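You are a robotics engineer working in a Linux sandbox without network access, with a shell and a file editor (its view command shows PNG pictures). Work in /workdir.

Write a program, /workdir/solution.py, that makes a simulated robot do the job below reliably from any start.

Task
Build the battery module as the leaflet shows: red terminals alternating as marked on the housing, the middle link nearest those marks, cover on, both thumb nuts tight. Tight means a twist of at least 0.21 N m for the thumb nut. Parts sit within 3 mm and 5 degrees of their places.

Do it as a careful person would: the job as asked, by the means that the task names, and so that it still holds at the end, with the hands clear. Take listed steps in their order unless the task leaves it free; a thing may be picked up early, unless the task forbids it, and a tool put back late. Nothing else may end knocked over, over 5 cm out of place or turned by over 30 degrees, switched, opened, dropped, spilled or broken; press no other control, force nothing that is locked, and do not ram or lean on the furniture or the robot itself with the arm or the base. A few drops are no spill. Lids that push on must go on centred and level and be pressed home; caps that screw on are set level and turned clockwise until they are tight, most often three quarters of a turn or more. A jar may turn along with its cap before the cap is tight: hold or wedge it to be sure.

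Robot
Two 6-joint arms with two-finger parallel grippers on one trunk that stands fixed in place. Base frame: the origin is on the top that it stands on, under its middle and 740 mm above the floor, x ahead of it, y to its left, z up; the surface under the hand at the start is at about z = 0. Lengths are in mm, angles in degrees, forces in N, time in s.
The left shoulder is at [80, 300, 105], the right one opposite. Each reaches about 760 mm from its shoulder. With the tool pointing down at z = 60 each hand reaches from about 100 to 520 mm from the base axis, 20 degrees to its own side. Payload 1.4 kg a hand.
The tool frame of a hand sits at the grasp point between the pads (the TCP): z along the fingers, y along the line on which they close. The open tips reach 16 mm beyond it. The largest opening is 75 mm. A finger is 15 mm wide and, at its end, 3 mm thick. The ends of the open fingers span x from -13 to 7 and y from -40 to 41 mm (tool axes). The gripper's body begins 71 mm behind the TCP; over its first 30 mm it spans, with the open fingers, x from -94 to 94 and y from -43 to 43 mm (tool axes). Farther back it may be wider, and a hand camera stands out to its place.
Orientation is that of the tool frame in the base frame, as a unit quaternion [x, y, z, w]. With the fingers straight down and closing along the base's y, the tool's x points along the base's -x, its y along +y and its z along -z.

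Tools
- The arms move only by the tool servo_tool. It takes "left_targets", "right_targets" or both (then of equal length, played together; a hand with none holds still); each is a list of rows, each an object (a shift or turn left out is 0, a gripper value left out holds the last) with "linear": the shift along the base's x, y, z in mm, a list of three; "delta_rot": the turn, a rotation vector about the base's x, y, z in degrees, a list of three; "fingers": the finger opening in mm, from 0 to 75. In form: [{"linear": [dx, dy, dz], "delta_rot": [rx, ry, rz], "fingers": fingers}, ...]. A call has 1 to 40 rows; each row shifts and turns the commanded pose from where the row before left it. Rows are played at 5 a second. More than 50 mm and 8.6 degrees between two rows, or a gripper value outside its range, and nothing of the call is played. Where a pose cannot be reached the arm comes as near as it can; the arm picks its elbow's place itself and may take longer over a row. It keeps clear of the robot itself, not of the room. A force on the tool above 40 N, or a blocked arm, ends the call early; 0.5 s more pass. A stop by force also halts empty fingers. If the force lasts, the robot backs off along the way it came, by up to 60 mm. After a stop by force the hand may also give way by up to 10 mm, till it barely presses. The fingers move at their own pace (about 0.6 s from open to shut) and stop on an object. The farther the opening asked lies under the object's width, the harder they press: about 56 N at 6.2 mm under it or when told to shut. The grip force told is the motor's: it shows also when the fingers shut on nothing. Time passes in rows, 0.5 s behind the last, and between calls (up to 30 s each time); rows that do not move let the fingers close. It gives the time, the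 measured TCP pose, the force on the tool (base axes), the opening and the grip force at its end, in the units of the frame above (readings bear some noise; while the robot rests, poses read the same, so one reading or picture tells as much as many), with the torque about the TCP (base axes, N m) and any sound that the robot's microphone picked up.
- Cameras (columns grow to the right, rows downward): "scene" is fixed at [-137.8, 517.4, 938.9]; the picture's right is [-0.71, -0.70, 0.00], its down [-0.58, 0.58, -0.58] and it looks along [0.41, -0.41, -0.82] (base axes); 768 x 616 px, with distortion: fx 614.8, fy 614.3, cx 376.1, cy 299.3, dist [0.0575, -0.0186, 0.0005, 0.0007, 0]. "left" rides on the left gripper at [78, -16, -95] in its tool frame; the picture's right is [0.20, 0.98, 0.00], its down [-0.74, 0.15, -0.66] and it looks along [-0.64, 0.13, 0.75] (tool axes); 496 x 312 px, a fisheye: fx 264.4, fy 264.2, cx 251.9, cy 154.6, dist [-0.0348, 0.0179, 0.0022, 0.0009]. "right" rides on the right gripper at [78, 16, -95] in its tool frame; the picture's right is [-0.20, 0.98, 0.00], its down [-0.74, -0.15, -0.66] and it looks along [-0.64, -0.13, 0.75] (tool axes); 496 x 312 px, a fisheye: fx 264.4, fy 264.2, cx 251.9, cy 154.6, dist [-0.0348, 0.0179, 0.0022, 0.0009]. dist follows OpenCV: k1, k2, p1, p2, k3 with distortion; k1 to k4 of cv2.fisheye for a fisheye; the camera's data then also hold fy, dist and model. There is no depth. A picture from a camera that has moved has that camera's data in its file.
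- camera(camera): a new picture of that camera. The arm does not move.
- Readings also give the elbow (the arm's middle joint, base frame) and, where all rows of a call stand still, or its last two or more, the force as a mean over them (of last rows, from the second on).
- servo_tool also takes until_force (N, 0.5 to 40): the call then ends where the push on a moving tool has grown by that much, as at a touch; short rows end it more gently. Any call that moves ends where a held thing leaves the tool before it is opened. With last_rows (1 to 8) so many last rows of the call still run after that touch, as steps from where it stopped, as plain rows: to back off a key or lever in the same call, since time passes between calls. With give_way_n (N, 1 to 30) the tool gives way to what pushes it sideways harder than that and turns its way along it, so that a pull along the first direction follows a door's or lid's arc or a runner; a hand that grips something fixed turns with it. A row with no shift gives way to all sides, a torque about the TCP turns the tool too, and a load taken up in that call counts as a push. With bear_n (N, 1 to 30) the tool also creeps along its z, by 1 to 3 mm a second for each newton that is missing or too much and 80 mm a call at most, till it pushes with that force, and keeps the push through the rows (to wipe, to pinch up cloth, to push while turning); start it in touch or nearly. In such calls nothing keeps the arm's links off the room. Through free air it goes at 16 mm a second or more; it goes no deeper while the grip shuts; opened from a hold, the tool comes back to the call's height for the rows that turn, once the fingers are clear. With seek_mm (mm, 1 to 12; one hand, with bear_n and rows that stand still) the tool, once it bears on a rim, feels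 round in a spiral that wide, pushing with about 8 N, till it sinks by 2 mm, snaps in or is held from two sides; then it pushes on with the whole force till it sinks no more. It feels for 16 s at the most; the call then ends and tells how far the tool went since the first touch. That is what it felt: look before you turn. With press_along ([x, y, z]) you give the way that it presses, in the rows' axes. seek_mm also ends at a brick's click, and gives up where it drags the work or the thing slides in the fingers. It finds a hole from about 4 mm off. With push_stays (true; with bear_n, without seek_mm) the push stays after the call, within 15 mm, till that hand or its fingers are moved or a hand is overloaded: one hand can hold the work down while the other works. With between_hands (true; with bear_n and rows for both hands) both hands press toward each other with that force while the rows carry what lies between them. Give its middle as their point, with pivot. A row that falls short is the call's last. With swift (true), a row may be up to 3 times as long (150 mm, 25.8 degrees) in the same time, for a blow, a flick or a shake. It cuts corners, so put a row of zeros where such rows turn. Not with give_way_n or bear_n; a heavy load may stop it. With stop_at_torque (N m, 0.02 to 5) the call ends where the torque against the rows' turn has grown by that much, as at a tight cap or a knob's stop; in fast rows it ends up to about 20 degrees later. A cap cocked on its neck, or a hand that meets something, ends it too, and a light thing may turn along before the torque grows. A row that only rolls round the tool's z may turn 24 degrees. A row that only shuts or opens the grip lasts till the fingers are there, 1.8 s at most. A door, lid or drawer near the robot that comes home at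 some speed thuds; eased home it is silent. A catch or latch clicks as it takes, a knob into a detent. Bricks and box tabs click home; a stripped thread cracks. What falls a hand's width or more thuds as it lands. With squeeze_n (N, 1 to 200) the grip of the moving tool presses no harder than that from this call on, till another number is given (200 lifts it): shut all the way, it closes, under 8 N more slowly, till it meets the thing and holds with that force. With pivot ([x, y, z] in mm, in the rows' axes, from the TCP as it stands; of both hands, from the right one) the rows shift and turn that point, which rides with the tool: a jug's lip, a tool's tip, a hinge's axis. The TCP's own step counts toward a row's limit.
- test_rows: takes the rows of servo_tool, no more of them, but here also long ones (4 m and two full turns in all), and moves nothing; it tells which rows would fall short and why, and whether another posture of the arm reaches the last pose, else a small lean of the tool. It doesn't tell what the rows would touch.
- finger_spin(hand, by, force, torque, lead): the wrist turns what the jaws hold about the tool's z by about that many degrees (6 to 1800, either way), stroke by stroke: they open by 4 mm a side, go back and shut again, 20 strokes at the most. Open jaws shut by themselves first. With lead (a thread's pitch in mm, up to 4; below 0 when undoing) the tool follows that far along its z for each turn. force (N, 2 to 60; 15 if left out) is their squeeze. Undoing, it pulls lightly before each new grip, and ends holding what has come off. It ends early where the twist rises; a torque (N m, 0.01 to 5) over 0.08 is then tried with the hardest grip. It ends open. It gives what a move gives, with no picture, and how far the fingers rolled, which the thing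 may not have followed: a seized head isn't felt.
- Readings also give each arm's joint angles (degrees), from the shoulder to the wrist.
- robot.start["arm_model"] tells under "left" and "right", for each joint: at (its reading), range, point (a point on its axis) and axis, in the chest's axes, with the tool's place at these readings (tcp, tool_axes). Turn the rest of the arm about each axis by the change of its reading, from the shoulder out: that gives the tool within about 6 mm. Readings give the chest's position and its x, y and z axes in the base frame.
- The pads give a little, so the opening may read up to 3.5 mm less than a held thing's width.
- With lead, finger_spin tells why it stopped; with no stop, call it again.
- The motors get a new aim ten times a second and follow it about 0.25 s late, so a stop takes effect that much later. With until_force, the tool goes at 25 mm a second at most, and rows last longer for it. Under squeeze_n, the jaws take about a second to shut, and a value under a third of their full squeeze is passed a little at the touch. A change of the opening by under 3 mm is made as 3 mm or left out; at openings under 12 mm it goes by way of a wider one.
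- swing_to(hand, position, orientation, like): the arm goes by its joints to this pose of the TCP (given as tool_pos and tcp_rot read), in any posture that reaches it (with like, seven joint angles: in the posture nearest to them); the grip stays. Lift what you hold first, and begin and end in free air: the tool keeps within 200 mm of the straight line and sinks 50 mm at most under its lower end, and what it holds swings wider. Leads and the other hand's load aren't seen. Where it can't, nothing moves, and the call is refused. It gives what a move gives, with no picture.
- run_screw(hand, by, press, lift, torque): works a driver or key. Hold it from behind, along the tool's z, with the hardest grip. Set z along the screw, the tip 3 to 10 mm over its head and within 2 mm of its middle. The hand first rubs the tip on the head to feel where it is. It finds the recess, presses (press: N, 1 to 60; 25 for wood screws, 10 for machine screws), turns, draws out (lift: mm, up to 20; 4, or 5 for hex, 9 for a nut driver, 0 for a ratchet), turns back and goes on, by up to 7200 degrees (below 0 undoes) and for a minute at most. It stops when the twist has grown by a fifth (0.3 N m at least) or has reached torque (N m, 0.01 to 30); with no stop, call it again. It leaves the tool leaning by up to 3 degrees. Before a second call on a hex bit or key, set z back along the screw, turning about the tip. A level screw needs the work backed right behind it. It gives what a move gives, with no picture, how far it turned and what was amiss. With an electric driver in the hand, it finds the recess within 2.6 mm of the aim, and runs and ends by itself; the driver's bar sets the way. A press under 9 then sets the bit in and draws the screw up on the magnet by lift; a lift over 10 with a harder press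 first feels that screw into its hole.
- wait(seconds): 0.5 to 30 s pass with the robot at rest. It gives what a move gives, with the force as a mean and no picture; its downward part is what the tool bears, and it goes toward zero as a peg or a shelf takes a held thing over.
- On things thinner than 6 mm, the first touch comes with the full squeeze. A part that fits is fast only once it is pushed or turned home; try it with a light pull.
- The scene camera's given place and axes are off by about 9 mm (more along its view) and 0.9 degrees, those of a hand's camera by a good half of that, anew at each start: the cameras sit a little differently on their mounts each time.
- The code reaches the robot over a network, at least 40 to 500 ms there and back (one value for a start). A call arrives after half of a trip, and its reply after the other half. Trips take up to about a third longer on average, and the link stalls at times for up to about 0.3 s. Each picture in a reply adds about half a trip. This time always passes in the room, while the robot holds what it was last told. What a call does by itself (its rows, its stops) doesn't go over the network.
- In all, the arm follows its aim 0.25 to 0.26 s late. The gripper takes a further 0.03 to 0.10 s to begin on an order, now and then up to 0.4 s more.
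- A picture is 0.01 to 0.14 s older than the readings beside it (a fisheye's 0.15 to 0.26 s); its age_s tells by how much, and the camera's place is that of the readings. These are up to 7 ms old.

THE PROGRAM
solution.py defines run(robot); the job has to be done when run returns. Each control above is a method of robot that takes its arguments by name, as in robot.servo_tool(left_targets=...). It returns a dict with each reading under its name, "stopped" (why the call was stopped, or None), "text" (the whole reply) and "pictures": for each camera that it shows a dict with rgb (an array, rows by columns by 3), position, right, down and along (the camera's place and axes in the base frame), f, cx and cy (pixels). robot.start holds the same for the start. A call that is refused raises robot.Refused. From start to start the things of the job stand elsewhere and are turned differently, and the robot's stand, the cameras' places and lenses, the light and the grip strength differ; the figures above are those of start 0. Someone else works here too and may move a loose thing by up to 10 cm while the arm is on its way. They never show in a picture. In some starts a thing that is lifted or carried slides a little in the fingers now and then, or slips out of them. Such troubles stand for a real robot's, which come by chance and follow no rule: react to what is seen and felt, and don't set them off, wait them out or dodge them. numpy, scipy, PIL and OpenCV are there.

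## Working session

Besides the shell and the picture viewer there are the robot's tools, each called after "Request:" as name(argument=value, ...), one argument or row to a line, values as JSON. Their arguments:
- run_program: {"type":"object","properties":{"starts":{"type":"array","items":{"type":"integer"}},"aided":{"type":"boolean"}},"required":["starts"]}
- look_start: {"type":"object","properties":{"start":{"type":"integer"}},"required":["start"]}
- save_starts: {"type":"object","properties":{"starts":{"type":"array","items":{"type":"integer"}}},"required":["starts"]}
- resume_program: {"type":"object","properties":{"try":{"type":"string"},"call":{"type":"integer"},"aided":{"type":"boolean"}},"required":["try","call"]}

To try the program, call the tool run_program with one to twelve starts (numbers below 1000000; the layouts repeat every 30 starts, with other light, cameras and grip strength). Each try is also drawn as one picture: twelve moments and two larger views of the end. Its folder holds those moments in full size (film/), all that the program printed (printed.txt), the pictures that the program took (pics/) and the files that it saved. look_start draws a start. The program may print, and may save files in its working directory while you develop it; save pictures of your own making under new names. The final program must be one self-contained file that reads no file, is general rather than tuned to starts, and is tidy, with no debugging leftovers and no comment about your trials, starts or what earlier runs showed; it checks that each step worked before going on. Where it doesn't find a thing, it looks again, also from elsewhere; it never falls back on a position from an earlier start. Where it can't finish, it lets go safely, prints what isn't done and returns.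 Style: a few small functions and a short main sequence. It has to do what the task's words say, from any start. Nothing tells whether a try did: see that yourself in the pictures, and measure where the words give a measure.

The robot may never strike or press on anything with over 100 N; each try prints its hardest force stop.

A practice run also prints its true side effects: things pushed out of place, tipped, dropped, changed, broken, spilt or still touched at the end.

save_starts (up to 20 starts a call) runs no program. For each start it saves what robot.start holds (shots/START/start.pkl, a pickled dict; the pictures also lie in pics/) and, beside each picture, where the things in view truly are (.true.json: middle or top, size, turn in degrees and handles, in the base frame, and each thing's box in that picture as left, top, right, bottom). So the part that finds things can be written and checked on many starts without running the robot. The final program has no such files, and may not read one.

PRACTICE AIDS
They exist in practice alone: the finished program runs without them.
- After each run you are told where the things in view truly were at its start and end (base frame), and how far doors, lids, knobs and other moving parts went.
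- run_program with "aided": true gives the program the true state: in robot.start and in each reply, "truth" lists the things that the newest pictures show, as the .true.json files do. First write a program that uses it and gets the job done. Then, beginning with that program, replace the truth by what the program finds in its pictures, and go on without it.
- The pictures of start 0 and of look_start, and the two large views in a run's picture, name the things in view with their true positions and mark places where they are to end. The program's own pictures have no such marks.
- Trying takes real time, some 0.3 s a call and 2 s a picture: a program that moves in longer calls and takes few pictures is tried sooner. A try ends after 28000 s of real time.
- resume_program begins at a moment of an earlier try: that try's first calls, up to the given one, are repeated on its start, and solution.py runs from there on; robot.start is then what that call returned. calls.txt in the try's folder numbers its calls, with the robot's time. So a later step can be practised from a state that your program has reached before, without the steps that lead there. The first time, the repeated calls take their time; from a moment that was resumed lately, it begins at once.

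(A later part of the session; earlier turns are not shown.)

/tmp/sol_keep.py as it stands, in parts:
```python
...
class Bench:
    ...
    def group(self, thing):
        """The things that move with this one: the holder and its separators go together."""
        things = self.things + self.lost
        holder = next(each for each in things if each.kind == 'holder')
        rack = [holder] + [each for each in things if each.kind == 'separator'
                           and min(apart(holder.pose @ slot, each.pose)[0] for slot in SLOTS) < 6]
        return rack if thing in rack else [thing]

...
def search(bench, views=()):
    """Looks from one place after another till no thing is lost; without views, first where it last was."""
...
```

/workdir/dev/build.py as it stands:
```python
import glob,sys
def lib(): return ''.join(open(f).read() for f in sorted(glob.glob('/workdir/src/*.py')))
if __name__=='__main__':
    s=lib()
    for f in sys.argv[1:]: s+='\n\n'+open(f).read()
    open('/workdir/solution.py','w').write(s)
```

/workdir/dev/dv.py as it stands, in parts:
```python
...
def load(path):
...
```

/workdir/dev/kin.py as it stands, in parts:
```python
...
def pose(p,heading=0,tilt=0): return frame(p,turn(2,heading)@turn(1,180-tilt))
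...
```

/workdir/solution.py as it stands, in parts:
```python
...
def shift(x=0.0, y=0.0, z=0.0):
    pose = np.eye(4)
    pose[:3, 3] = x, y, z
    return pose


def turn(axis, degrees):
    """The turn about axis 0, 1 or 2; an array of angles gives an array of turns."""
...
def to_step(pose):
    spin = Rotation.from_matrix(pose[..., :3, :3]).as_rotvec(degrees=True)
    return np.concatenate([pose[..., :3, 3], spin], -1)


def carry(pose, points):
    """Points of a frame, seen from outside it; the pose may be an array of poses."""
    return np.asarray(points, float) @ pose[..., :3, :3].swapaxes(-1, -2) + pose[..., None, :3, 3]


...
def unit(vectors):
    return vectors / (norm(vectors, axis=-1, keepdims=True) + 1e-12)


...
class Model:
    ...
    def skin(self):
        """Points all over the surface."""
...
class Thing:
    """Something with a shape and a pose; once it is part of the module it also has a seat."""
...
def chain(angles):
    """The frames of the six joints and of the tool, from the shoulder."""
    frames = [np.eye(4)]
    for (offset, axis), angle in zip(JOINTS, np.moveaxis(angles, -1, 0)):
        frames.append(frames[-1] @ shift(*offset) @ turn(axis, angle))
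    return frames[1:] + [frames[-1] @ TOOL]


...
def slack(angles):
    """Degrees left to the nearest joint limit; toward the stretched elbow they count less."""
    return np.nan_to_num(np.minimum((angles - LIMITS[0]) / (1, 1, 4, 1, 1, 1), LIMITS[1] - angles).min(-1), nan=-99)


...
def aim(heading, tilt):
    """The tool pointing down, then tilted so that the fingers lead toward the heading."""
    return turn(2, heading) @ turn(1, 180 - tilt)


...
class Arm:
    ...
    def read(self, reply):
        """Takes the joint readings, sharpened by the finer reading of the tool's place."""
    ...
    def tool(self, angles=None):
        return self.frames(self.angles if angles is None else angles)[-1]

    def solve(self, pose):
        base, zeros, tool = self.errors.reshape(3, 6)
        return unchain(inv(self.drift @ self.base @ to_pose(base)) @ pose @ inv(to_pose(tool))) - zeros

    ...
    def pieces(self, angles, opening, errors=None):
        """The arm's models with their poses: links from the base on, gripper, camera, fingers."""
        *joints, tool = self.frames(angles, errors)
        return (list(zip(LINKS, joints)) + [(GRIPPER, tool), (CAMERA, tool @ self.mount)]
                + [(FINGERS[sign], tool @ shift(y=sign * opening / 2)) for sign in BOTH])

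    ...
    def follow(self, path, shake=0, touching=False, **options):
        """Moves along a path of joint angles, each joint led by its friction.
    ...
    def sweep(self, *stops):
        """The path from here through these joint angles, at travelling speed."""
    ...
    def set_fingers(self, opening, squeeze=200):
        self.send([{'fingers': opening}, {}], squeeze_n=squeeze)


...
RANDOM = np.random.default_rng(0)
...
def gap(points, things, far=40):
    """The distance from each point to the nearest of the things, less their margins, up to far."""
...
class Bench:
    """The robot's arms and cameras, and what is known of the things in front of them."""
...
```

```bash
cd /workdir; cut -c1-1800 runs/036_start0/printed.txt
```

```text
0.78 {'stopped': None, 'text': 'left hand would fall short: row 10, 11, 12, 13, 14, 15, 16, 17, 18, 19, 20, 21, 22, 23, 24, 25, 26, 27, 28, 29, 30, 31, 32, 33, 34, 35, 36, 37, 38, 39, 40 (row 10: the arm would meet the other arm; short by 67.0 mm and 7.0 degrees; no clear posture reaches the last pose from here)', 'left hand would fall short': 'row 10, 11, 12, 13, 14, 15, 16, 17, 18, 19, 20, 21, 22, 23, 24, 25, 26, 27, 28, 29, 30, 31, 32, 33, 34, 35, 36, 37, 38, 39, 40 (row 10: the arm would meet the other arm; short by 67.0 mm and 7.0 degrees; no clear posture reaches the last pose from here)', 'truth': [{'name': 'small cell', 'centre': [134.0, 155.0, 54.0], 'size': [26.0, 56.0, 108.0], 'yaw': 142.0, 'tilt': 0, 'foot_top_z': [0.0, 108.0]}, {'name': 'small cell', 'centre': [282.0, 525.0, 54.0], 'size': [26.0, 56.0, 108.0], 'yaw': 6.0, 'tilt': 0, 'foot_top_z': [0.0, 108.0]}, {'name': 'small cell', 'centre': [491.0, 20.0, 54.0], 'size': [26.0, 56.0, 108.0], 'yaw': -24.0, 'tilt': 0, 'foot_top_z': [0.0, 108.0]}, {'name': 'small cell',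 'centre': [347.0, 517.0, 54.0], 'size': [26.0, 56.0, 108.0], 'yaw': 37.0, 'tilt': 0, 'foot_top_z': [0.0, 108.0]}, {'name': 'cell separator', 'centre': [473.0, -123.0, 55.0], 'size': [4.0, 56.0, 94.0], 'yaw': -100.0, 'tilt': 0, 'foot_top_z': [8.0, 102.0]}, {'name': 'cell link', 'centre': [175.0, -104.0, 9.0], 'size': [56.0, 17.0, 17.0], 'yaw': -78.0, 'tilt': 0, 'foot_top_z': [0.0, 17.0]}, {'name': 'cell separator', 'centre': [466.0, -165.0, 55.0], 'size': [4.0, 56.0, 94.0], 'yaw': -100.0, 'tilt': 0, 'foot_top_z': [8.0, 102.0]}, {'name': 'cell link', 'centre': [218.0, -160.0, 9.0], 'size': [56.0, 17.0, 17.0], 'yaw': 179.0, 'tilt': 0, 'foot_top_z': [0.0, 17.0]}, {'name': 'cell separator', 'centre': [458.0, -206.0, 55.0], 'size': [4.0, 56.0, 94.0]
0.38 {'stopped': None, 'text': "left hand would fall short: row 24, 25, 26, 27, 28, 29, 30 (row 24: the arm would meet the robot's body; short by 4.0 mm and 0.0 degrees; another posture of the arm reaches the last pose)", 'left hand would fall short': "row 24, 25, 26, 27, 28, 29, 30 (row 24: the arm would meet the robot's body; short by 4.0 mm and 0.0 degrees; another posture of the arm reaches the last pose)", 'truth': [{'name': 'small cell', 'centre': [134.0, 155.0, 54.0], 'size': [26.0, 56.0, 108.0], 'yaw': 142.0, 'tilt': 0, 'foot_top_z': [0.0, 108.0]}, {'name': 'small cell', 'centre': [282.0, 525.0, 54.0], 'size': [26.0, 56.0, 108.0], 'yaw': 6.0, 'tilt': 0, 'foot_top_z': [0.0, 108.0]}, {'name': 'small cell', 'centre': [491.0, 20.0, 54.0], 'size': [26.0, 56.0, 108.0], 'yaw': -24.0, 'tilt': 0, 'foot_top_z': [0.0, 108.0]}, {'name': 'small cell', 'centre': [347.0, 517.0, 54.0], 'size': [26.0, 56.0, 108.0], 'yaw': 37.0, 'tilt': 0, 'foot_top_z': [0.0, 108.0]}, {'name': 'cell separator', 'centre': [473.0, -123.0, 55.0], 'size': [4.0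, 56.0, 94.0], 'yaw': -100.0, 'tilt': 0, 'foot_top_z': [8.0, 102.0]}, {'name': 'cell link', 'centre': [175.0, -104.0, 9.0], 'size': [56.0, 17.0, 17.0], 'yaw': -78.0, 'tilt': 0, 'foot_top_z': [0.0, 17.0]}, {'name': 'cell separator', 'centre': [466.0, -165.0, 55.0], 'size': [4.0, 56.0, 94.0], 'yaw': -100.0, 'tilt': 0, 'foot_top_z': [8.0, 102.0]}, {'name': 'cell link', 'centre': [218.0, -160.0, 9.0], 'size': [56.0, 17.0, 17.0], 'yaw': 179.0, 'tilt': 0, 'foot_top_z': [0.0, 17.0]}, {'name': 'cell separator', 'centre': [458.0, -206.0, 55.0], 'size': [4.0, 56.0, 94.0], 'yaw': -100.0, 'tilt': 0, 'foot_top_z': [8.0, 102.0]}, {'name': 'cell link', 'centre': [266.0, -312.0, 9.0], 'size': [56.0, 17.0, 17.0], 'yaw': 105.0, 'tilt': 0, 'foot_top_z': [0.0, 17.0
0.50 {'stopped': None, 'text': "left hand would fall short: row 21, 22, 23, 24, 25, 26, 27, 28, 29, 30, 31, 32, 33, 34 (row 21: the arm would meet the robot's body; short by 3.0 mm and 0.0 degrees; another posture of the arm reaches the last pose)", 'left hand would fall short': "row 21, 22, 23, 24, 25, 26, 27, 28, 29, 30, 31, 32, 33, 34 (row 21: the arm would meet the robot's body; short by 3.0 mm and 0.0 degrees; another posture of the arm reaches the last pose)", 'truth': [{'name': 'small cell', 'centre': [134.0, 155.0, 54.0], 'size': [26.0, 56.0, 108.0], 'yaw': 142.0, 'tilt': 0, 'foot_top_z': [0.0, 108.0]}, {'name': 'small cell', 'centre': [282.0, 525.0, 54.0], 'size': [26.0, 56.0, 108.0], 'yaw': 6.0, 'tilt': 0, 'foot_top_z': [0.0, 108.0]}, {'name': 'small cell', 'centre': [491.0, 20.0, 54.0], 'size': [26.0, 56.0, 108.0], 'yaw': -24.0, 'tilt': 0, 'foot_top_z': [0.0, 108.0]}, {'name': 'small cell', 'centre': [347.0, 517.0, 54.0], 'size': [26.0, 56.0, 108.0], 'yaw': 37.0, 'tilt': 0, 'foot_top_z': [0.0, 108.0]}, {'name': 'cell separator',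 'centre': [473.0, -123.0, 55.0], 'size': [4.0, 56.0, 94.0], 'yaw': -100.0, 'tilt': 0, 'foot_top_z': [8.0, 102.0]}, {'name': 'cell link', 'centre': [175.0, -104.0, 9.0], 'size': [56.0, 17.0, 17.0], 'yaw': -78.0, 'tilt': 0, 'foot_top_z': [0.0, 17.0]}, {'name': 'cell separator', 'centre': [466.0, -165.0, 55.0], 'size': [4.0, 56.0, 94.0], 'yaw': -100.0, 'tilt': 0, 'foot_top_z': [8.0, 102.0]}, {'name': 'cell link', 'centre': [218.0, -160.0, 9.0], 'size': [56.0, 17.0, 17.0], 'yaw': 179.0, 'tilt': 0, 'foot_top_z': [0.0, 17.0]}, {'name': 'cell separator', 'centre': [458.0, -206.0, 55.0], 'size': [4.0, 56.0, 94.0], 'yaw': -100.0, 'tilt': 0, 'foot_top_z': [8.0, 102.0]}, {'name': 'cell link', 'centre': [266.0, -312.0, 9.0], 'size': [56.0, 17.0, 
0.68 {'stopped': None, 'text': 'left hand would fall short: row 10, 11, 12, 13, 14, 15, 16, 17, 18, 19, 20, 21, 22, 23, 24, 25, 26, 27, 28, 29, 30, 31, 32, 33, 34, 35, 36, 37, 38, 39, 40 (row 10: the arm would meet the other arm; short by 67.0 mm and 7.0 degrees; no clear posture reaches the last pose from here)', 'left hand would fall short': 'row 10, 11, 12, 13, 14, 15, 16, 17, 18, 19, 20, 21, 22, 23, 24, 25, 26, 27, 28, 29, 30, 31, 32, 33, 34, 35, 36, 37, 38, 39, 40 (row 10: the arm would meet the other arm; short by 67.0 mm and 7.0 degrees; no clear posture reaches the last pose from here)', 'truth': [{'name': 'small cell', 'centre': [134.0, 155.0, 54.0], 'size': [26.0, 56.0, 108.0], 'yaw': 142.0, 'tilt': 0, 'foot_top_z': [0.0, 108.0]}, {'name': 'small cell', 'centre': [282.0, 525.0, 54.0], 'size': [26.0, 56.0, 108.0], 'yaw': 6.0, 'tilt': 0, 'foot_top_z': [0.0, 108.0]}, {'name': 'small cell', 'centre': [491.0, 20.0, 54.0], 'size': [26.0, 56.0, 108.0], 'yaw': -24.0, 'tilt': 0, 'foot_top_z': [0.0, 108.0]}, {'name': 'small cell', 'centre':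 [347.0, 517.0, 54.0], 'size': [26.0, 56.0, 108.0], 'yaw': 37.0, 'tilt': 0, 'foot_top_z': [0.0, 108.0]}, {'name': 'cell separator', 'centre': [473.0, -123.0, 55.0], 'size': [4.0, 56.0, 94.0], 'yaw': -100.0, 'tilt': 0, 'foot_top_z': [8.0, 102.0]}, {'name': 'cell link', 'centre': [175.0, -104.0, 9.0], 'size': [56.0, 17.0, 17.0], 'yaw': -78.0, 'tilt': 0, 'foot_top_z': [0.0, 17.0]}, {'name': 'cell separator', 'centre': [466.0, -165.0, 55.0], 'size': [4.0, 56.0, 94.0], 'yaw': -100.0, 'tilt': 0, 'foot_top_z': [8.0, 102.0]}, {'name': 'cell link', 'centre': [218.0, -160.0, 9.0], 'size': [56.0, 17.0, 17.0], 'yaw': 179.0, 'tilt': 0, 'foot_top_z': [0.0, 17.0]}, {'name': 'cell separator', 'centre': [458.0, -206.0, 55.0], 'size': [4.0, 56.0, 94.0]
0.36 {'stopped': None, 'text': "left hand would fall short: row 24, 25, 26, 27, 28, 29, 30 (row 24: the arm would meet the robot's body; short by 4.0 mm and 0.0 degrees; another posture of the arm reaches the last pose)", 'left hand would fall short': "row 24, 25, 26, 27, 28, 29, 30 (row 24: the arm would meet the robot's body; short by 4.0 mm and 0.0 degrees; another posture of the arm reaches the last pose)", 'truth': [{'name': 'small cell', 'centre': [134.0, 155.0, 54.0], 'size': [26.0, 56.0, 108.0], 'yaw': 142.0, 'tilt': 0, 'foot_top_z': [0.0, 108.0]}, {'name': 'small cell', 'centre': [282.0, 525.0, 54.0], 'size': [26.0, 56.0, 108.0], 'yaw': 6.0, 'tilt': 0, 'foot_top_z': [0.0, 108.0]}, {'name': 'small cell', 'centre': [491.0, 20.0, 54.0], 'size': [26.0, 56.0, 108.0], 'yaw': -24.0, 'tilt': 0, 'foot_top_z': [0.0, 108.0]}, {'name': 'small cell', 'centre': [347.0, 517.0, 54.0], 'size': [26.0, 56.0, 108.0], 'yaw': 37.0, 'tilt': 0, 'foot_top_z': [0.0, 108.0]}, {'name': 'cell separator', 'centre': [473.0, -123.0, 55.0], 'size': [4.0, 56.0, 94.0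], 'yaw': -100.0, 'tilt': 0, 'foot_top_z': [8.0, 102.0]}, {'name': 'cell link', 'centre': [175.0, -104.0, 9.0], 'size': [56.0, 17.0, 17.0], 'yaw': -78.0, 'tilt': 0, 'foot_top_z': [0.0, 17.0]}, {'name': 'cell separator', 'centre': [466.0, -165.0, 55.0], 'size': [4.0, 56.0, 94.0], 'yaw': -100.0, 'tilt': 0, 'foot_top_z': [8.0, 102.0]}, {'name': 'cell link', 'centre': [218.0, -160.0, 9.0], 'size': [56.0, 17.0, 17.0], 'yaw': 179.0, 'tilt': 0, 'foot_top_z': [0.0, 17.0]}, {'name': 'cell separator', 'centre': [458.0, -206.0, 55.0], 'size': [4.0, 56.0, 94.0], 'yaw': -100.0, 'tilt': 0, 'foot_top_z': [8.0, 102.0]}, {'name': 'cell link', 'centre': [266.0, -312.0, 9.0], 'size': [56.0, 17.0, 17.0], 'yaw': 105.0, 'tilt': 0, 'foot_top_z': [0.0, 17.0
0.41 {'stopped': None, 'text': "left hand would fall short: row 21, 22, 23, 24, 25, 26, 27, 28, 29, 30, 31, 32, 33, 34 (row 21: the arm would meet the robot's body; short by 3.0 mm and 0.0 degrees; another posture of the arm reaches the last pose)", 'left hand would fall short': "row 21, 22, 23, 24, 25, 26, 27, 28, 29, 30, 31, 32, 33, 34 (row 21: the arm would meet the robot's body; short by 3.0 mm and 0.0 degrees; another posture of the arm reaches the last pose)", 'truth': [{'name': 'small cell', 'centre': [134.0, 155.0, 54.0], 'size': [26.0, 56.0, 108.0], 'yaw': 142.0, 'tilt': 0, 'foot_top_z': [0.0, 108.0]}, {'name': 'small cell', 'centre': [282.0, 525.0, 54.0], 'size': [26.0, 56.0, 108.0], 'yaw': 6.0, 'tilt': 0, 'foot_top_z': [0.0, 108.0]}, {'name': 'small cell', 'centre': [491.0, 20.0, 54.0], 'size': [26.0, 56.0, 108.0], 'yaw': -24.0, 'tilt': 0, 'foot_top_z': [0.0, 108.0]}, {'name': 'small cell', 'centre': [347.0, 517.0, 54.0], 'size': [26.0, 56.0, 108.0], 'yaw': 37.0, 'tilt': 0, 'foot_top_z': [0.0, 108.0]}, {'name': 'cell separator', 'centre':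 [473.0, -123.0, 55.0], 'size': [4.0, 56.0, 94.0], 'yaw': -100.0, 'tilt': 0, 'foot_top_z': [8.0, 102.0]}, {'name': 'cell link', 'centre': [175.0, -104.0, 9.0], 'size': [56.0, 17.0, 17.0], 'yaw': -78.0, 'tilt': 0, 'foot_top_z': [0.0, 17.0]}, {'name': 'cell separator', 'centre': [466.0, -165.0, 55.0], 'size': [4.0, 56.0, 94.0], 'yaw': -100.0, 'tilt': 0, 'foot_top_z': [8.0, 102.0]}, {'name': 'cell link', 'centre': [218.0, -160.0, 9.0], 'size': [56.0, 17.0, 17.0], 'yaw': 179.0, 'tilt': 0, 'foot_top_z': [0.0, 17.0]}, {'name': 'cell separator', 'centre': [458.0, -206.0, 55.0], 'size': [4.0, 56.0, 94.0], 'yaw': -100.0, 'tilt': 0, 'foot_top_z': [8.0, 102.0]}, {'name': 'cell link', 'centre': [266.0, -312.0, 9.0], 'size': [56.0, 17.0, 
```

```bash
cd /workdir/dev; cat > x13.py <<'E'
import re
def rows_for(arm,path):
    rows=[];cmd=arm.command
    for goal in arm.base@chain(np.array(path))[-1]:
        step=np.r_[goal[:3,3]-cmd[:3,3],to_step(goal@inv(cmd))[3:]]
        rows.append({'linear':list(step[:3]),'delta_rot':list(step[3:])});cmd=goal
    return rows
def pose_of(p): return shift(*p[:3])@aim(p[3],p[4])
def near(a,q,obst):
    pts=np.vstack([carry(p,m.skin[::3]) for m,p in a.pieces(q,a.opening)[4:]])
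    return gap(pts,obst,120).min()
def walk(a,centre,obst,lo,hi):
    R=RANDOM
    for _ in range(5000):
        an=R.uniform(-100,100);r=R.uniform(60,190)
        p=np.array([centre[0]+r*np.cos(np.radians(an)),centre[1]+r*np.sin(np.radians(an)),R.uniform(0,120),R.uniform(-180,180),R.uniform(-38,60)])
        q=a.solve(pose_of(p))
        if slack(q)>2 and hi-10<near(a,q,obst)<hi+10: break
    else: return None
    out=unit(np.r_[p[:2]-centre,0])
    v=a.solve(shift(*(out*60+(0,0,60)))@pose_of(p))
    if slack(v)<1: return None
    path=list(np.linspace(a.angles,v,6)[1:])+[q]
    for _ in range(2000):
        t=p+R.normal(size=5)*(7,7,10,7,4);q=a.solve(pose_of(t))
        if slack(q)>2 and -5<t[2]<150 and abs(q-path[-1]).max()<15 and lo<near(a,q,obst)<hi:
            p=t;path.append(q)
            if len(path)==40: break
    return path
def run(robot):
    b=Bench(robot);a,o=b.arms;D=[];t0=time.time()
    def go(arm,pose):
        arm.follow(arm.sweep(arm.solve(pose) if pose.ndim==2 else pose),shake=8);arm.bias[:]=0
    def home(arm,bear): return shift(*arm.base[:2,3])@turn(2,bear*arm.sign)@shift(195,0,220)@aim(0,15)
    go(a,home(a,0));go(o,home(o,0))
    mast=Thing('mast',shift())
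    def batch(tag,n,centre,obst):
        for k in range(n):
            path=walk(a,np.array(centre,float),obst,0,42)
            if path is None: continue
            try: r=robot.test_rows(left_targets=rows_for(a,path))
            except robot.Refused as e: continue
            D.append(dict(tag=tag,path=np.array(path),w=a.opening,qo=o.angles,wo=o.opening,text=r['text'],cmd=a.command,reading=a.reading))
        pickle.dump(D,open('probe.pkl','wb'))
    for w in 75,40:
        a.set_fingers(w);batch('own',90,(60,300),[Thing('x',p,m) for m,p in a.pieces(a.angles,w)[:1]])
    go(a,shift(200,60,240)@aim(-55,15))
    for w in 75,40:
        a.set_fingers(w);batch('mast',60,(0,0),[mast])
    go(o,home(o,60));go(a,shift(190,-100,240)@aim(-70,20))
    for qo in (-60,-20,100,80,0,0),(-20,-15,95,80,0,0),(-100,10,80,70,0,0),(-60,-50,120,80,0,0):
        go(o,np.array(qo,float))
        for w in 75,40:
            a.set_fingers(w);batch('other',45,(60,-300),[Thing('x',p,m) for m,p in o.pieces(o.angles,w)[:2]])
    print(len(D),time.time()-t0)
E
python3 build.py spy.py x13.py; cat > t65.py <<'E'
import pickle,numpy as np
exec(open('/workdir/solution.py').read())
class Rb: start=pickle.load(open('../shots/0/start.pkl','rb'))
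b=Bench(Rb);a,o=b.arms;t=time.time()
for c,ob in ((60,300),[Thing('x',p,m) for m,p in a.pieces(a.angles,75)[:1]]),((0,0),[Thing('mast',shift())]),((60,-300),[Thing('x',p,m) for m,p in o.pieces(np.array((-60,-20,100,80,0,0.)),75)[:2]]):
    print([len(walk(a,np.array(c,float),ob,0,42) or []) for _ in range(8)],time.time()-t)
print(o.tool(np.array([(-60,-20,100,80,0,0),(-20,-15,95,80,0,0),(-100,10,80,70,0,0),(-60,-50,120,80,0,0)],float))[:,:3,3])
print(a.solve(shift(200,60,240)@aim(-55,15)),a.solve(shift(190,-100,240)@aim(-70,20)))
E
OMP_NUM_THREADS=1 python3 t65.py
```

```text
[40, 40, 40, 0, 40, 0, 0, 40] 0.09694075584411621
[40, 40, 0, 0, 40, 40, 40, 40] 0.2020585536956787
[40, 40, 0, 40, 40, 40, 0, 40] 0.3620281219482422
[[ 160.7  -474.42  213.85]
 [ 269.9  -376.4   220.78]
 [  -1.07 -646.34  184.13]
 [ 114.76 -394.84  184.77]]
[-59.75   2.96  73.71  88.38  -1.23  -4.59] [-72.07    nan    nan    nan  -0.71  -1.95]
```

```bash
cd /workdir/dev; sed -i 's/shift(200,60,240)@aim(-55,15)/shift(200,60,200)@aim(-55,30)/; s/shift(190,-100,240)@aim(-70,20)/shift(190,-80,170)@aim(-70,35)/' x13.py t65.py; sed -i "s/batch('own',90/batch('own',130/; s/batch('mast',60/batch('mast',80/; s/batch('other',45/batch('other',60/" x13.py; python3 build.py spy.py x13.py; OMP_NUM_THREADS=1 python3 t65.py | tail -1
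```

```text
[-60.66 -14.55 102.28  62.39  -2.83  -4.91] [-71.31   6.27  91.88  46.86  -0.75  -1.07]
```

Request:
run_program(
  starts=[0],
)

```text
start 0: the program ran to its end; ended at 185 s after 721 calls; force stops 0; side effects: none; picture: runs/037_start0/film.png
truly, at the start (base frame, mm): small cell middle [134.0, 155.0, 54.0], turned 142.0 degrees; small cell middle [282.0, 525.0, 54.0], turned 6.0 degrees; small cell middle [491.0, 20.0, 54.0], turned -24.0 degrees; small cell middle [347.0, 517.0, 54.0], turned 37.0 degrees; cell separator middle [473.0, -123.0, 55.0], turned -100.0 degrees; cell link middle [175.0, -104.0, 9.0], turned -78.0 degrees; cell separator middle [466.0, -165.0, 55.0], turned -100.0 degrees; cell link middle [218.0, -160.0, 9.0], turned 179.0 degrees; cell separator middle [458.0, -206.0, 55.0], turned -100.0 degrees; cell link middle [266.0, -312.0, 9.0], turned 105.0 degrees; module cover middle [237.0, 210.0, 13.0], turned -79.0 degrees; thumb nut middle [405.0, 307.0, 8.0], turned 102.0 degrees; thumb nut middle [109.0, -101.0, 8.0], turned 172.0 degrees; slotted holder middle [466.0, -165.0, 17.0], turned -100.0 degrees; module housing middle [373.0, 100.0, 77.0], turned -90.0 degrees; leaflet middle [640.0, 11.0, 133.0], turned -90.0 degrees
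truly, at the end (base frame, mm): small cell middle [134.0, 155.0, 54.0], turned 142.0 degrees; small cell middle [282.0, 525.0, 54.0], turned 6.0 degrees; small cell middle [491.0, 20.0, 54.0], turned -24.0 degrees; small cell middle [347.0, 517.0, 54.0], turned 37.0 degrees; cell separator middle [473.0, -123.0, 55.0], turned -100.0 degrees; cell link middle [175.0, -104.0, 9.0], turned -78.0 degrees; cell separator middle [466.0, -165.0, 55.0], turned -100.0 degrees; cell link middle [218.0, -160.0, 9.0], turned 179.0 degrees; cell separator middle [458.0, -206.0, 55.0], turned -100.0 degrees; cell link middle [266.0, -312.0, 9.0], turned 105.0 degrees; module cover middle [237.0, 210.0, 13.0], turned -79.0 degrees; thumb nut middle [405.0, 307.0, 8.0], turned 102.0 degrees; thumb nut middle [109.0, -101.0, 8.0], turned 172.0 degrees; module housing middle [373.0, 100.0, 77.0], turned -90.0 degrees; slotted holder middle [466.0, -165.0, 17.0], turned -100.0 degrees
700 401.9463984966278
```

```bash
cd /workdir/dev; export OMP_NUM_THREADS=1 OPENBLAS_NUM_THREADS=1; cat > t66.py <<'E'
import pickle,numpy as np,re,collections,build
exec(build.lib())
D=pickle.load(open('/workdir/runs/037_start0/probe.pkl','rb'))
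class Rb: start=pickle.load(open('../shots/0/start.pkl','rb'))
b=Bench(Rb);a,o=b.arms
S=[];why=collections.Counter()
for n,d in enumerate(D):
    m=re.search(r'short: row ([\d, ]+) \(row \d+: ([^;]*);(.*)',d['text'])
    bad=set(map(int,m.group(1).split(','))) if m else set()
    why[d['tag'],m.group(2) if m else d['text'][:60]]+=1
    if bad&set(range(1,6)): why[d['tag'],'early']+=1
    for k,q in enumerate(d['path'],1):
        if k>5: S.append((n,d['tag'],k,k in bad,(k-1) in bad,bool(bad&set(range(1,6))),q,d['w'],d['qo'],m.group(2) if m and k==min(bad) else ''))
if __name__=='__main__':
    for k,v in sorted(why.items()): print(k,v)
    names=['L0','L1','L2','L3','L4','GR','CAM','F','F']
    for tag in 'own','mast','other':
      for w in 75,40:
        T=[s for s in S if s[1]==tag and not s[5] and abs(s[7]-w)<5]
        G=[]
        for s in T:
            ob=[Thing('x',p,m) for m,p in a.pieces(s[6],w)[:1]] if tag=='own' else [Thing('mast',shift())] if tag=='mast' else [Thing('x',p,m) for m,p in o.pieces(s[8],75)[:1]]
            G.append([gap(carry(p,m.skin),ob,150).min() for m,p in a.pieces(s[6],s[7])[4:]])
        G=np.array(G);B=np.array([s[3] for s in T]);G[:,3]=G[:,3:].min(1);G=G[:,:4]
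        for i,nm in enumerate(['L4','GR','CAM','F']):
            sel=G.argmin(1)==i;g=G[sel,i];bb=B[sel]
            print(tag,w,nm,' '.join('%d:%d/%d'%(lo,bb[(g>=lo)&(g<lo+5)].sum(),((g>=lo)&(g<lo+5)).sum()) for lo in range(0,50,5)))
E
python3 t66.py
```

```text
('mast', 'early') 15
('mast', 'every row is in reach') 42
('mast', 'the arm would meet the other arm') 2
('mast', "the arm would meet the robot's body") 52
('other', 'early') 54
('other', 'every row is in reach') 133
('other', 'the arm would meet the other arm') 30
('other', "the arm would meet the robot's body") 247
('own', 'early') 5
('own', 'every row is in reach') 43
('own', "the arm would meet the robot's body") 151
own 75 L4 0:2/5 5:2/3 10:2/5 15:3/9 20:4/8 25:3/6 30:5/11 35:0/1 40:1/1 45:0/0
own 75 GR 0:4/9 5:7/9 10:1/8 15:3/7 20:4/9 25:0/7 30:0/4 35:0/7 40:0/0 45:0/0
own 75 CAM 0:31/91 5:39/111 10:25/126 15:24/150 20:22/162 25:20/171 30:8/155 35:11/115 40:4/38 45:0/5
own 75 F 0:93/120 5:103/160 10:101/188 15:60/245 20:78/282 25:51/317 30:46/351 35:25/274 40:4/104 45:1/14
own 40 L4 0:1/1 5:0/0 10:2/2 15:0/1 20:0/4 25:1/3 30:0/1 35:0/2 40:0/0 45:0/1
own 40 GR 0:16/23 5:22/39 10:32/45 15:27/50 20:25/46 25:20/49 30:14/39 35:9/21 40:0/4 45:1/1
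own 40 CAM 0:51/85 5:54/112 10:44/125 15:43/143 20:33/151 25:33/171 30:26/163 35:13/126 40:5/37 45:0/6
own 40 F 0:64/92 5:97/146 10:102/196 15:95/239 20:84/244 25:98/280 30:90/239 35:66/240 40:13/62 45:2/13
mast 75 L4 0:8/20 5:3/11 10:2/20 15:4/13 20:1/25 25:3/12 30:2/13 35:0/7 40:0/1 45:0/0
mast 75 GR 0:3/4 5:0/3 10:0/0 15:0/2 20:0/0 25:0/1 30:0/1 35:0/0 40:0/0 45:0/0
mast 75 CAM 0:4/34 5:1/31 10:0/25 15:2/51 20:1/23 25:3/33 30:0/28 35:1/27 40:0/4 45:0/0
mast 75 F 0:35/81 5:16/81 10:9/104 15:11/118 20:5/149 25:7/130 30:6/129 35:7/101 40:2/32 45:0/5
mast 40 L4 0:0/10 5:5/26 10:1/18 15:3/10 20:0/10 25:1/14 30:0/8 35:0/7 40:1/2 45:0/0
mast 40 GR 0:0/4 5:1/5 10:2/6 15:2/2 20:0/5 25:0/4 30:1/4 35:1/9 40:0/0 45:0/0
mast 40 CAM 0:5/23 5:4/30 10:2/34 15:1/35 20:1/36 25:2/29 30:3/30 35:1/23 40:0/6 45:0/0
mast 40 F 0:11/45 5:2/56 10:7/93 15:25/137 20:10/154 25:14/182 30:14/204 35:6/133 40:6/39 45:0/1
other 75 L4 0:30/41 5:20/36 10:27/52 15:35/58 20:37/59 25:40/75 30:26/70 35:12/72 40:5/34 45:4/14
other 75 GR 0:2/2 5:1/2 10:0/1 15:0/1 20:0/0 25:0/1 30:0/0 35:1/1 40:0/0 45:0/0
other 75 CAM 0:0/9 5:1/20 10:0/25 15:6/45 20:4/49 25:5/56 30:2/53 35:0/50 40:2/36 45:1/15
other 75 F 0:107/184 5:138/313 10:116/336 15:125/470 20:143/591 25:140/658 30:119/645 35:83/618 40:37/352 45:21/238
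other 40 L4 0:26/37 5:32/50 10:26/65 15:34/79 20:35/96 25:35/126 30:29/135 35:24/157 40:10/122 45:2/82
other 40 GR 0:4/4 5:10/11 10:3/6 15:4/7 20:4/12 25:2/17 30:1/10 35:2/16 40:2/18 45:1/12
other 40 CAM 0:5/16 5:5/24 10:8/47 15:11/45 20:11/62 25:5/86 30:13/93 35:12/99 40:6/51 45:2/26
other 40 F 0:51/98 5:68/178 10:111/296 15:105/375 20:115/460 25:100/561 30:83/590 35:70/538 40:34/310 45:31/215
```

```bash
cd /workdir/dev; export OMP_NUM_THREADS=1 OPENBLAS_NUM_THREADS=1; cat > t67.py <<'E'
from t66 import *
from scipy.spatial import cKDTree
def tools(T): return a.base@chain(np.array([s[6] for s in T]))[-1]
for w in 75,40:
    T=[s for s in S if s[1] in('own','other') and not s[3] and abs(s[7]-w)<5]
    P=tools(T);ys=np.array([300 if s[1]=='own' else -300 for s in T])
    pts=np.concatenate([(inv(P)@np.stack([np.full(len(T),60.),ys,np.full(len(T),z),np.ones(len(T))],1)[...,None])[:,:3,0] for z in range(0,125,10)])
    tree=cKDTree(pts);print('w',w,len(T))
    for y in (0,30):
        print('y',y,' x:',' '.join('%3d'%x for x in range(-120,121,15)))
        for z in range(15,-200,-15):
            print('z%4d  '%z,' '.join('%3d'%tree.query([x,y,z])[0] for x in range(-120,121,15)))
E
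python3 t67.py
```

```text
w 75 7451
y 0  x: -120 -105 -90 -75 -60 -45 -30 -15   0  15  30  45  60  75  90 105 120
z  15     7  13  22  23  32  27  29  37  44  53  56  52  41  28  15   5   3
z   0    11  21  32  37  43  42  43  49  57  65  60  47  33  21   9   3   4
z -15    18  29  41  52  56  57  58  62  70  70  55  40  26  14   2   3   3
z -30    31  38  49  61  70  72  72  76  82  69  54  39  25  10   7   4   3
z -45    38  50  59  70  82  86  87  90  86  72  57  44  31  19  11  11   5
z -60    40  54  66  79  90 101 102 103  91  77  63  49  35  23  16  12   7
z -75    42  56  68  82  95 109 110  98  88  79  68  55  43  33  28  21  19
z -90    44  57  72  85  98 112 108  96  86  77  68  62  53  45  42  35  34
z-105    47  60  74  88 102 108 101  95  86  77  69  63  60  57  54  49  39
z-120    54  65  78  92 105 100  93  87  83  76  68  62  59  57  54  47  36
z-135    64  74  85  97 100  94  87  81  77  75  67  61  58  55  53  43  35
z-150    74  82  92 103  96  90  84  77  73  71  69  63  56  53  50  45  37
z-165    84  91 100 103  95  88  83  76  72  70  71  64  57  55  52  47  44
z-180    96 102 110 102  95  89  84  78  74  72  73  68  62  60  58  53  50
z-195   106 114 109 102  97  92  87  82  79  77  79  76  70  68  67  63  58
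y 30  x: -120 -105 -90 -75 -60 -45 -30 -15   0  15  30  45  60  75  90 105 120
z  15     7  15  21  24  30  35  39  45  52  59  52  40  26  15  13   6   2
z   0     9  20  33  38  42  49  50  56  63  67  55  40  26  15  13   5   2
z -15    13  26  39  51  56  62  63  68  75  67  55  40  26  15   7   2   3
z -30    19  32  45  59  68  75  77  81  78  66  54  40  26  13   4   9   7
z -45    25  38  52  65  76  86  91  89  79  67  55  40  26  14   5   7   9
z -60    28  43  58  71  85  94  95  86  75  63  52  40  26  15   8   8  10
z -75    31  46  60  75  90  99  94  81  69  58  48  37  28  18  17  20  17
z -90    35  48  62  76  91  96  89  79  66  54  44  35  30  28  26  22  18
z-105    38  51  64  78  92  87  82  76  66  54  45  36  31  27  24  22  18
z-120    41  54  68  82  85  77  73  65  60  56  45  36  30  27  25  23  17
z-135    50  61  74  87  77  69  64  56  51  48  43  33  28  26  23  21  14
z-150    60  70  81  83  72  64  58  51  44  42  41  37  29  23  24  17  14
z-165    73  81  91  81  70  61  55  49  43  40  41  42  32  26  29  22  20
z-180    86  93  93  82  71  62  56  52  46  44  45  47  40  36  38  33  32
z-195    97 101  97  85  75  67  60  57  53  52  54  56  51  48  49  47  44
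w 40 7304
y 0  x: -120 -105 -90 -75 -60 -45 -30 -15   0  15  30  45  60  75  90 105 120
z  15     3  14  22  29  35  44  49  54  60  66  54  40  27  14   3   8   5
z   0    12  23  33  41  45  53  60  66  72  66  52  39  25  14   5  13   2
z -15    22  33  44  50  58  65  72  78  76  63  49  34  21  12  10  14   4
z -30    31  43  54  62  70  77  85  86  72  60  49  35  22  14  17  14   2
z -45    44  53  64  75  82  90  95  85  72  59  48  40  28  21  23  14   6
z -60    48  61  73  85  94 102 100  87  74  62  51  44  35  27  26  24  16
z -75    50  64  79  93 103 104 104  91  79  68  58  50  40  33  33  28  27
z -90    51  65  80  94 105 106 104  96  86  76  68  58  49  44  41  37  37
z-105    52  66  81  95 106 103  98  89  82  76  69  63  59  56  52  46  36
z-120    57  70  84  98 103  98  93  84  77  72  68  62  58  58  55  45  35
z-135    65  77  90 103 100  95  91  82  74  69  67  64  61  60  54  48  39
z-150    75  86  97 106  99  94  90  82  74  69  67  66  65  58  53  49  44
z-165    87  96 107 107 101  95  89  83  78  73  69  66  67  61  56  52  38
z-180   100 108 117 111 105  99  91  84  81  77  72  69  69  67  59  48  33
z-195   111 119 121 115 110 103  95  89  83  76  71  68  67  66  57  47  35
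y 30  x: -120 -105 -90 -75 -60 -45 -30 -15   0  15  30  45  60  75  90 105 120
z  15     4  17  26  24  30  40  49  52  50  49  46  33  18   6   3   3   5
z   0    12  24  34  38  42  51  60  58  55  52  41  29  17   5   6   4   7
z -15    15  29  40  51  56  62  68  65  61  52  38  26  15   5   3   6   7
z -30    24  34  47  59  68  74  74  73  63  49  34  21   9   5   4   8   5
z -45    37  44  55  67  72  76  76  75  62  47  32  18   7   5   5   9   4
z -60    43  57  65  74  76  80  78  77  65  51  37  25  18  11   9   6   9
z -75    48  62  76  78  82  84  82  79  70  57  46  35  29  22  21  13  17
z -90    52  66  77  79  82  84  78  73  66  56  48  41  33  27  25  26  19
z-105    59  72  79  81  82  77  72  68  60  51  44  38  30  28  29  24  18
z-120    64  77  84  85  77  71  67  63  53  45  40  34  29  28  29  23  16
z-135    69  82  85  81  73  67  62  60  49  41  37  34  33  33  26  22  16
z-150    74  85  89  81  72  66  61  57  49  41  38  37  36  34  25  23  17
z-165    78  89  92  83  74  68  63  56  49  47  41  37  38  38  30  28  27
z-180    84  95  94  85  78  73  67  58  52  48  46  42  43  47  41  39  40
z-195    93 103  99  90  84  79  72  64  57  53  52  51  52  57  53  52  43
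```

```bash
cd /workdir/dev; export OMP_NUM_THREADS=1 OPENBLAS_NUM_THREADS=1; cat > t68.py <<'E'
from t66 import *
from scipy.spatial import cKDTree
ims=[]
for tag,c in ('own',(60,300)),('other',(60,-300)),('mast',(0,0)):
    T=[s for s in S if s[1]==tag and not s[3]]
    pts=[]
    for s in T:
        pc=a.pieces(s[6],s[7])
        p=np.vstack([carry(p,m.skin[::2]) for m,p in [pc[5],pc[7],pc[8]]]);pts.append(p[norm(p[:,:2]-c,axis=1)<130])
    tree=cKDTree(np.vstack(pts));row=[]
    for z in 5,30,60,90,120,150,200:
        g=np.stack(np.meshgrid(np.arange(100,-100,-1.),np.arange(100,-100,-1.),[z],indexing='ij'),-1).reshape(-1,3)+(*c,0)
        d=tree.query(g,distance_upper_bound=70)[0].reshape(200,200)
        im=cv2.applyColorMap(np.clip(np.minimum(d,70)//10*36,0,255).astype(np.uint8),cv2.COLORMAP_JET)
        cv2.circle(im,(100,100),54,(255,255,255));cv2.putText(im,'%s %d'%(tag,z),(3,195),0,.45,(255,255,255));row.append(im)
    ims.append(np.hstack(row))
cv2.imwrite('a.png',np.vstack(ims))
E
python3 t68.py
```

```text
(no output)
```

View /workdir/dev/a.png

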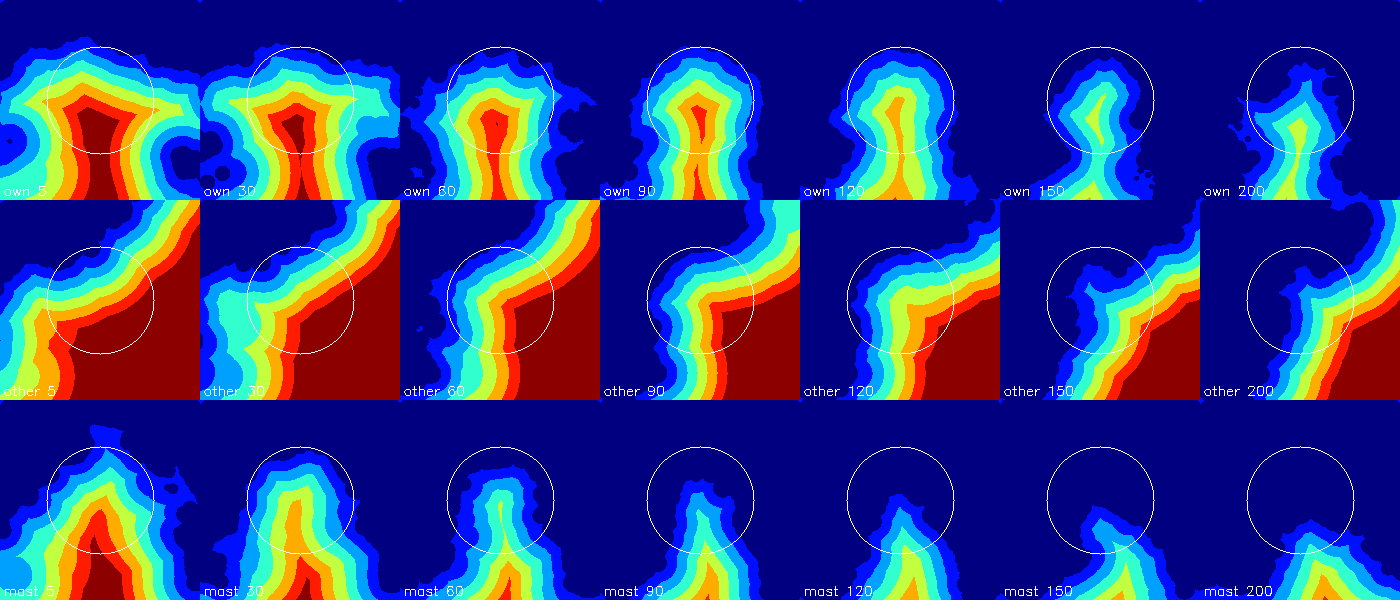

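```bash
cd /workdir/dev; python3 -c "
import cv2,numpy as np
im=cv2.imread('/workdir/shots/24/pics/'+sorted(f for f in __import__('os').listdir('/workdir/shots/24/pics') if 'scene.png' in f)[0])
cv2.imwrite('a.png',cv2.resize(im,None,fx=1.9,fy=1.9,interpolation=cv2.INTER_CUBIC))"
```

```text
(no output)
```

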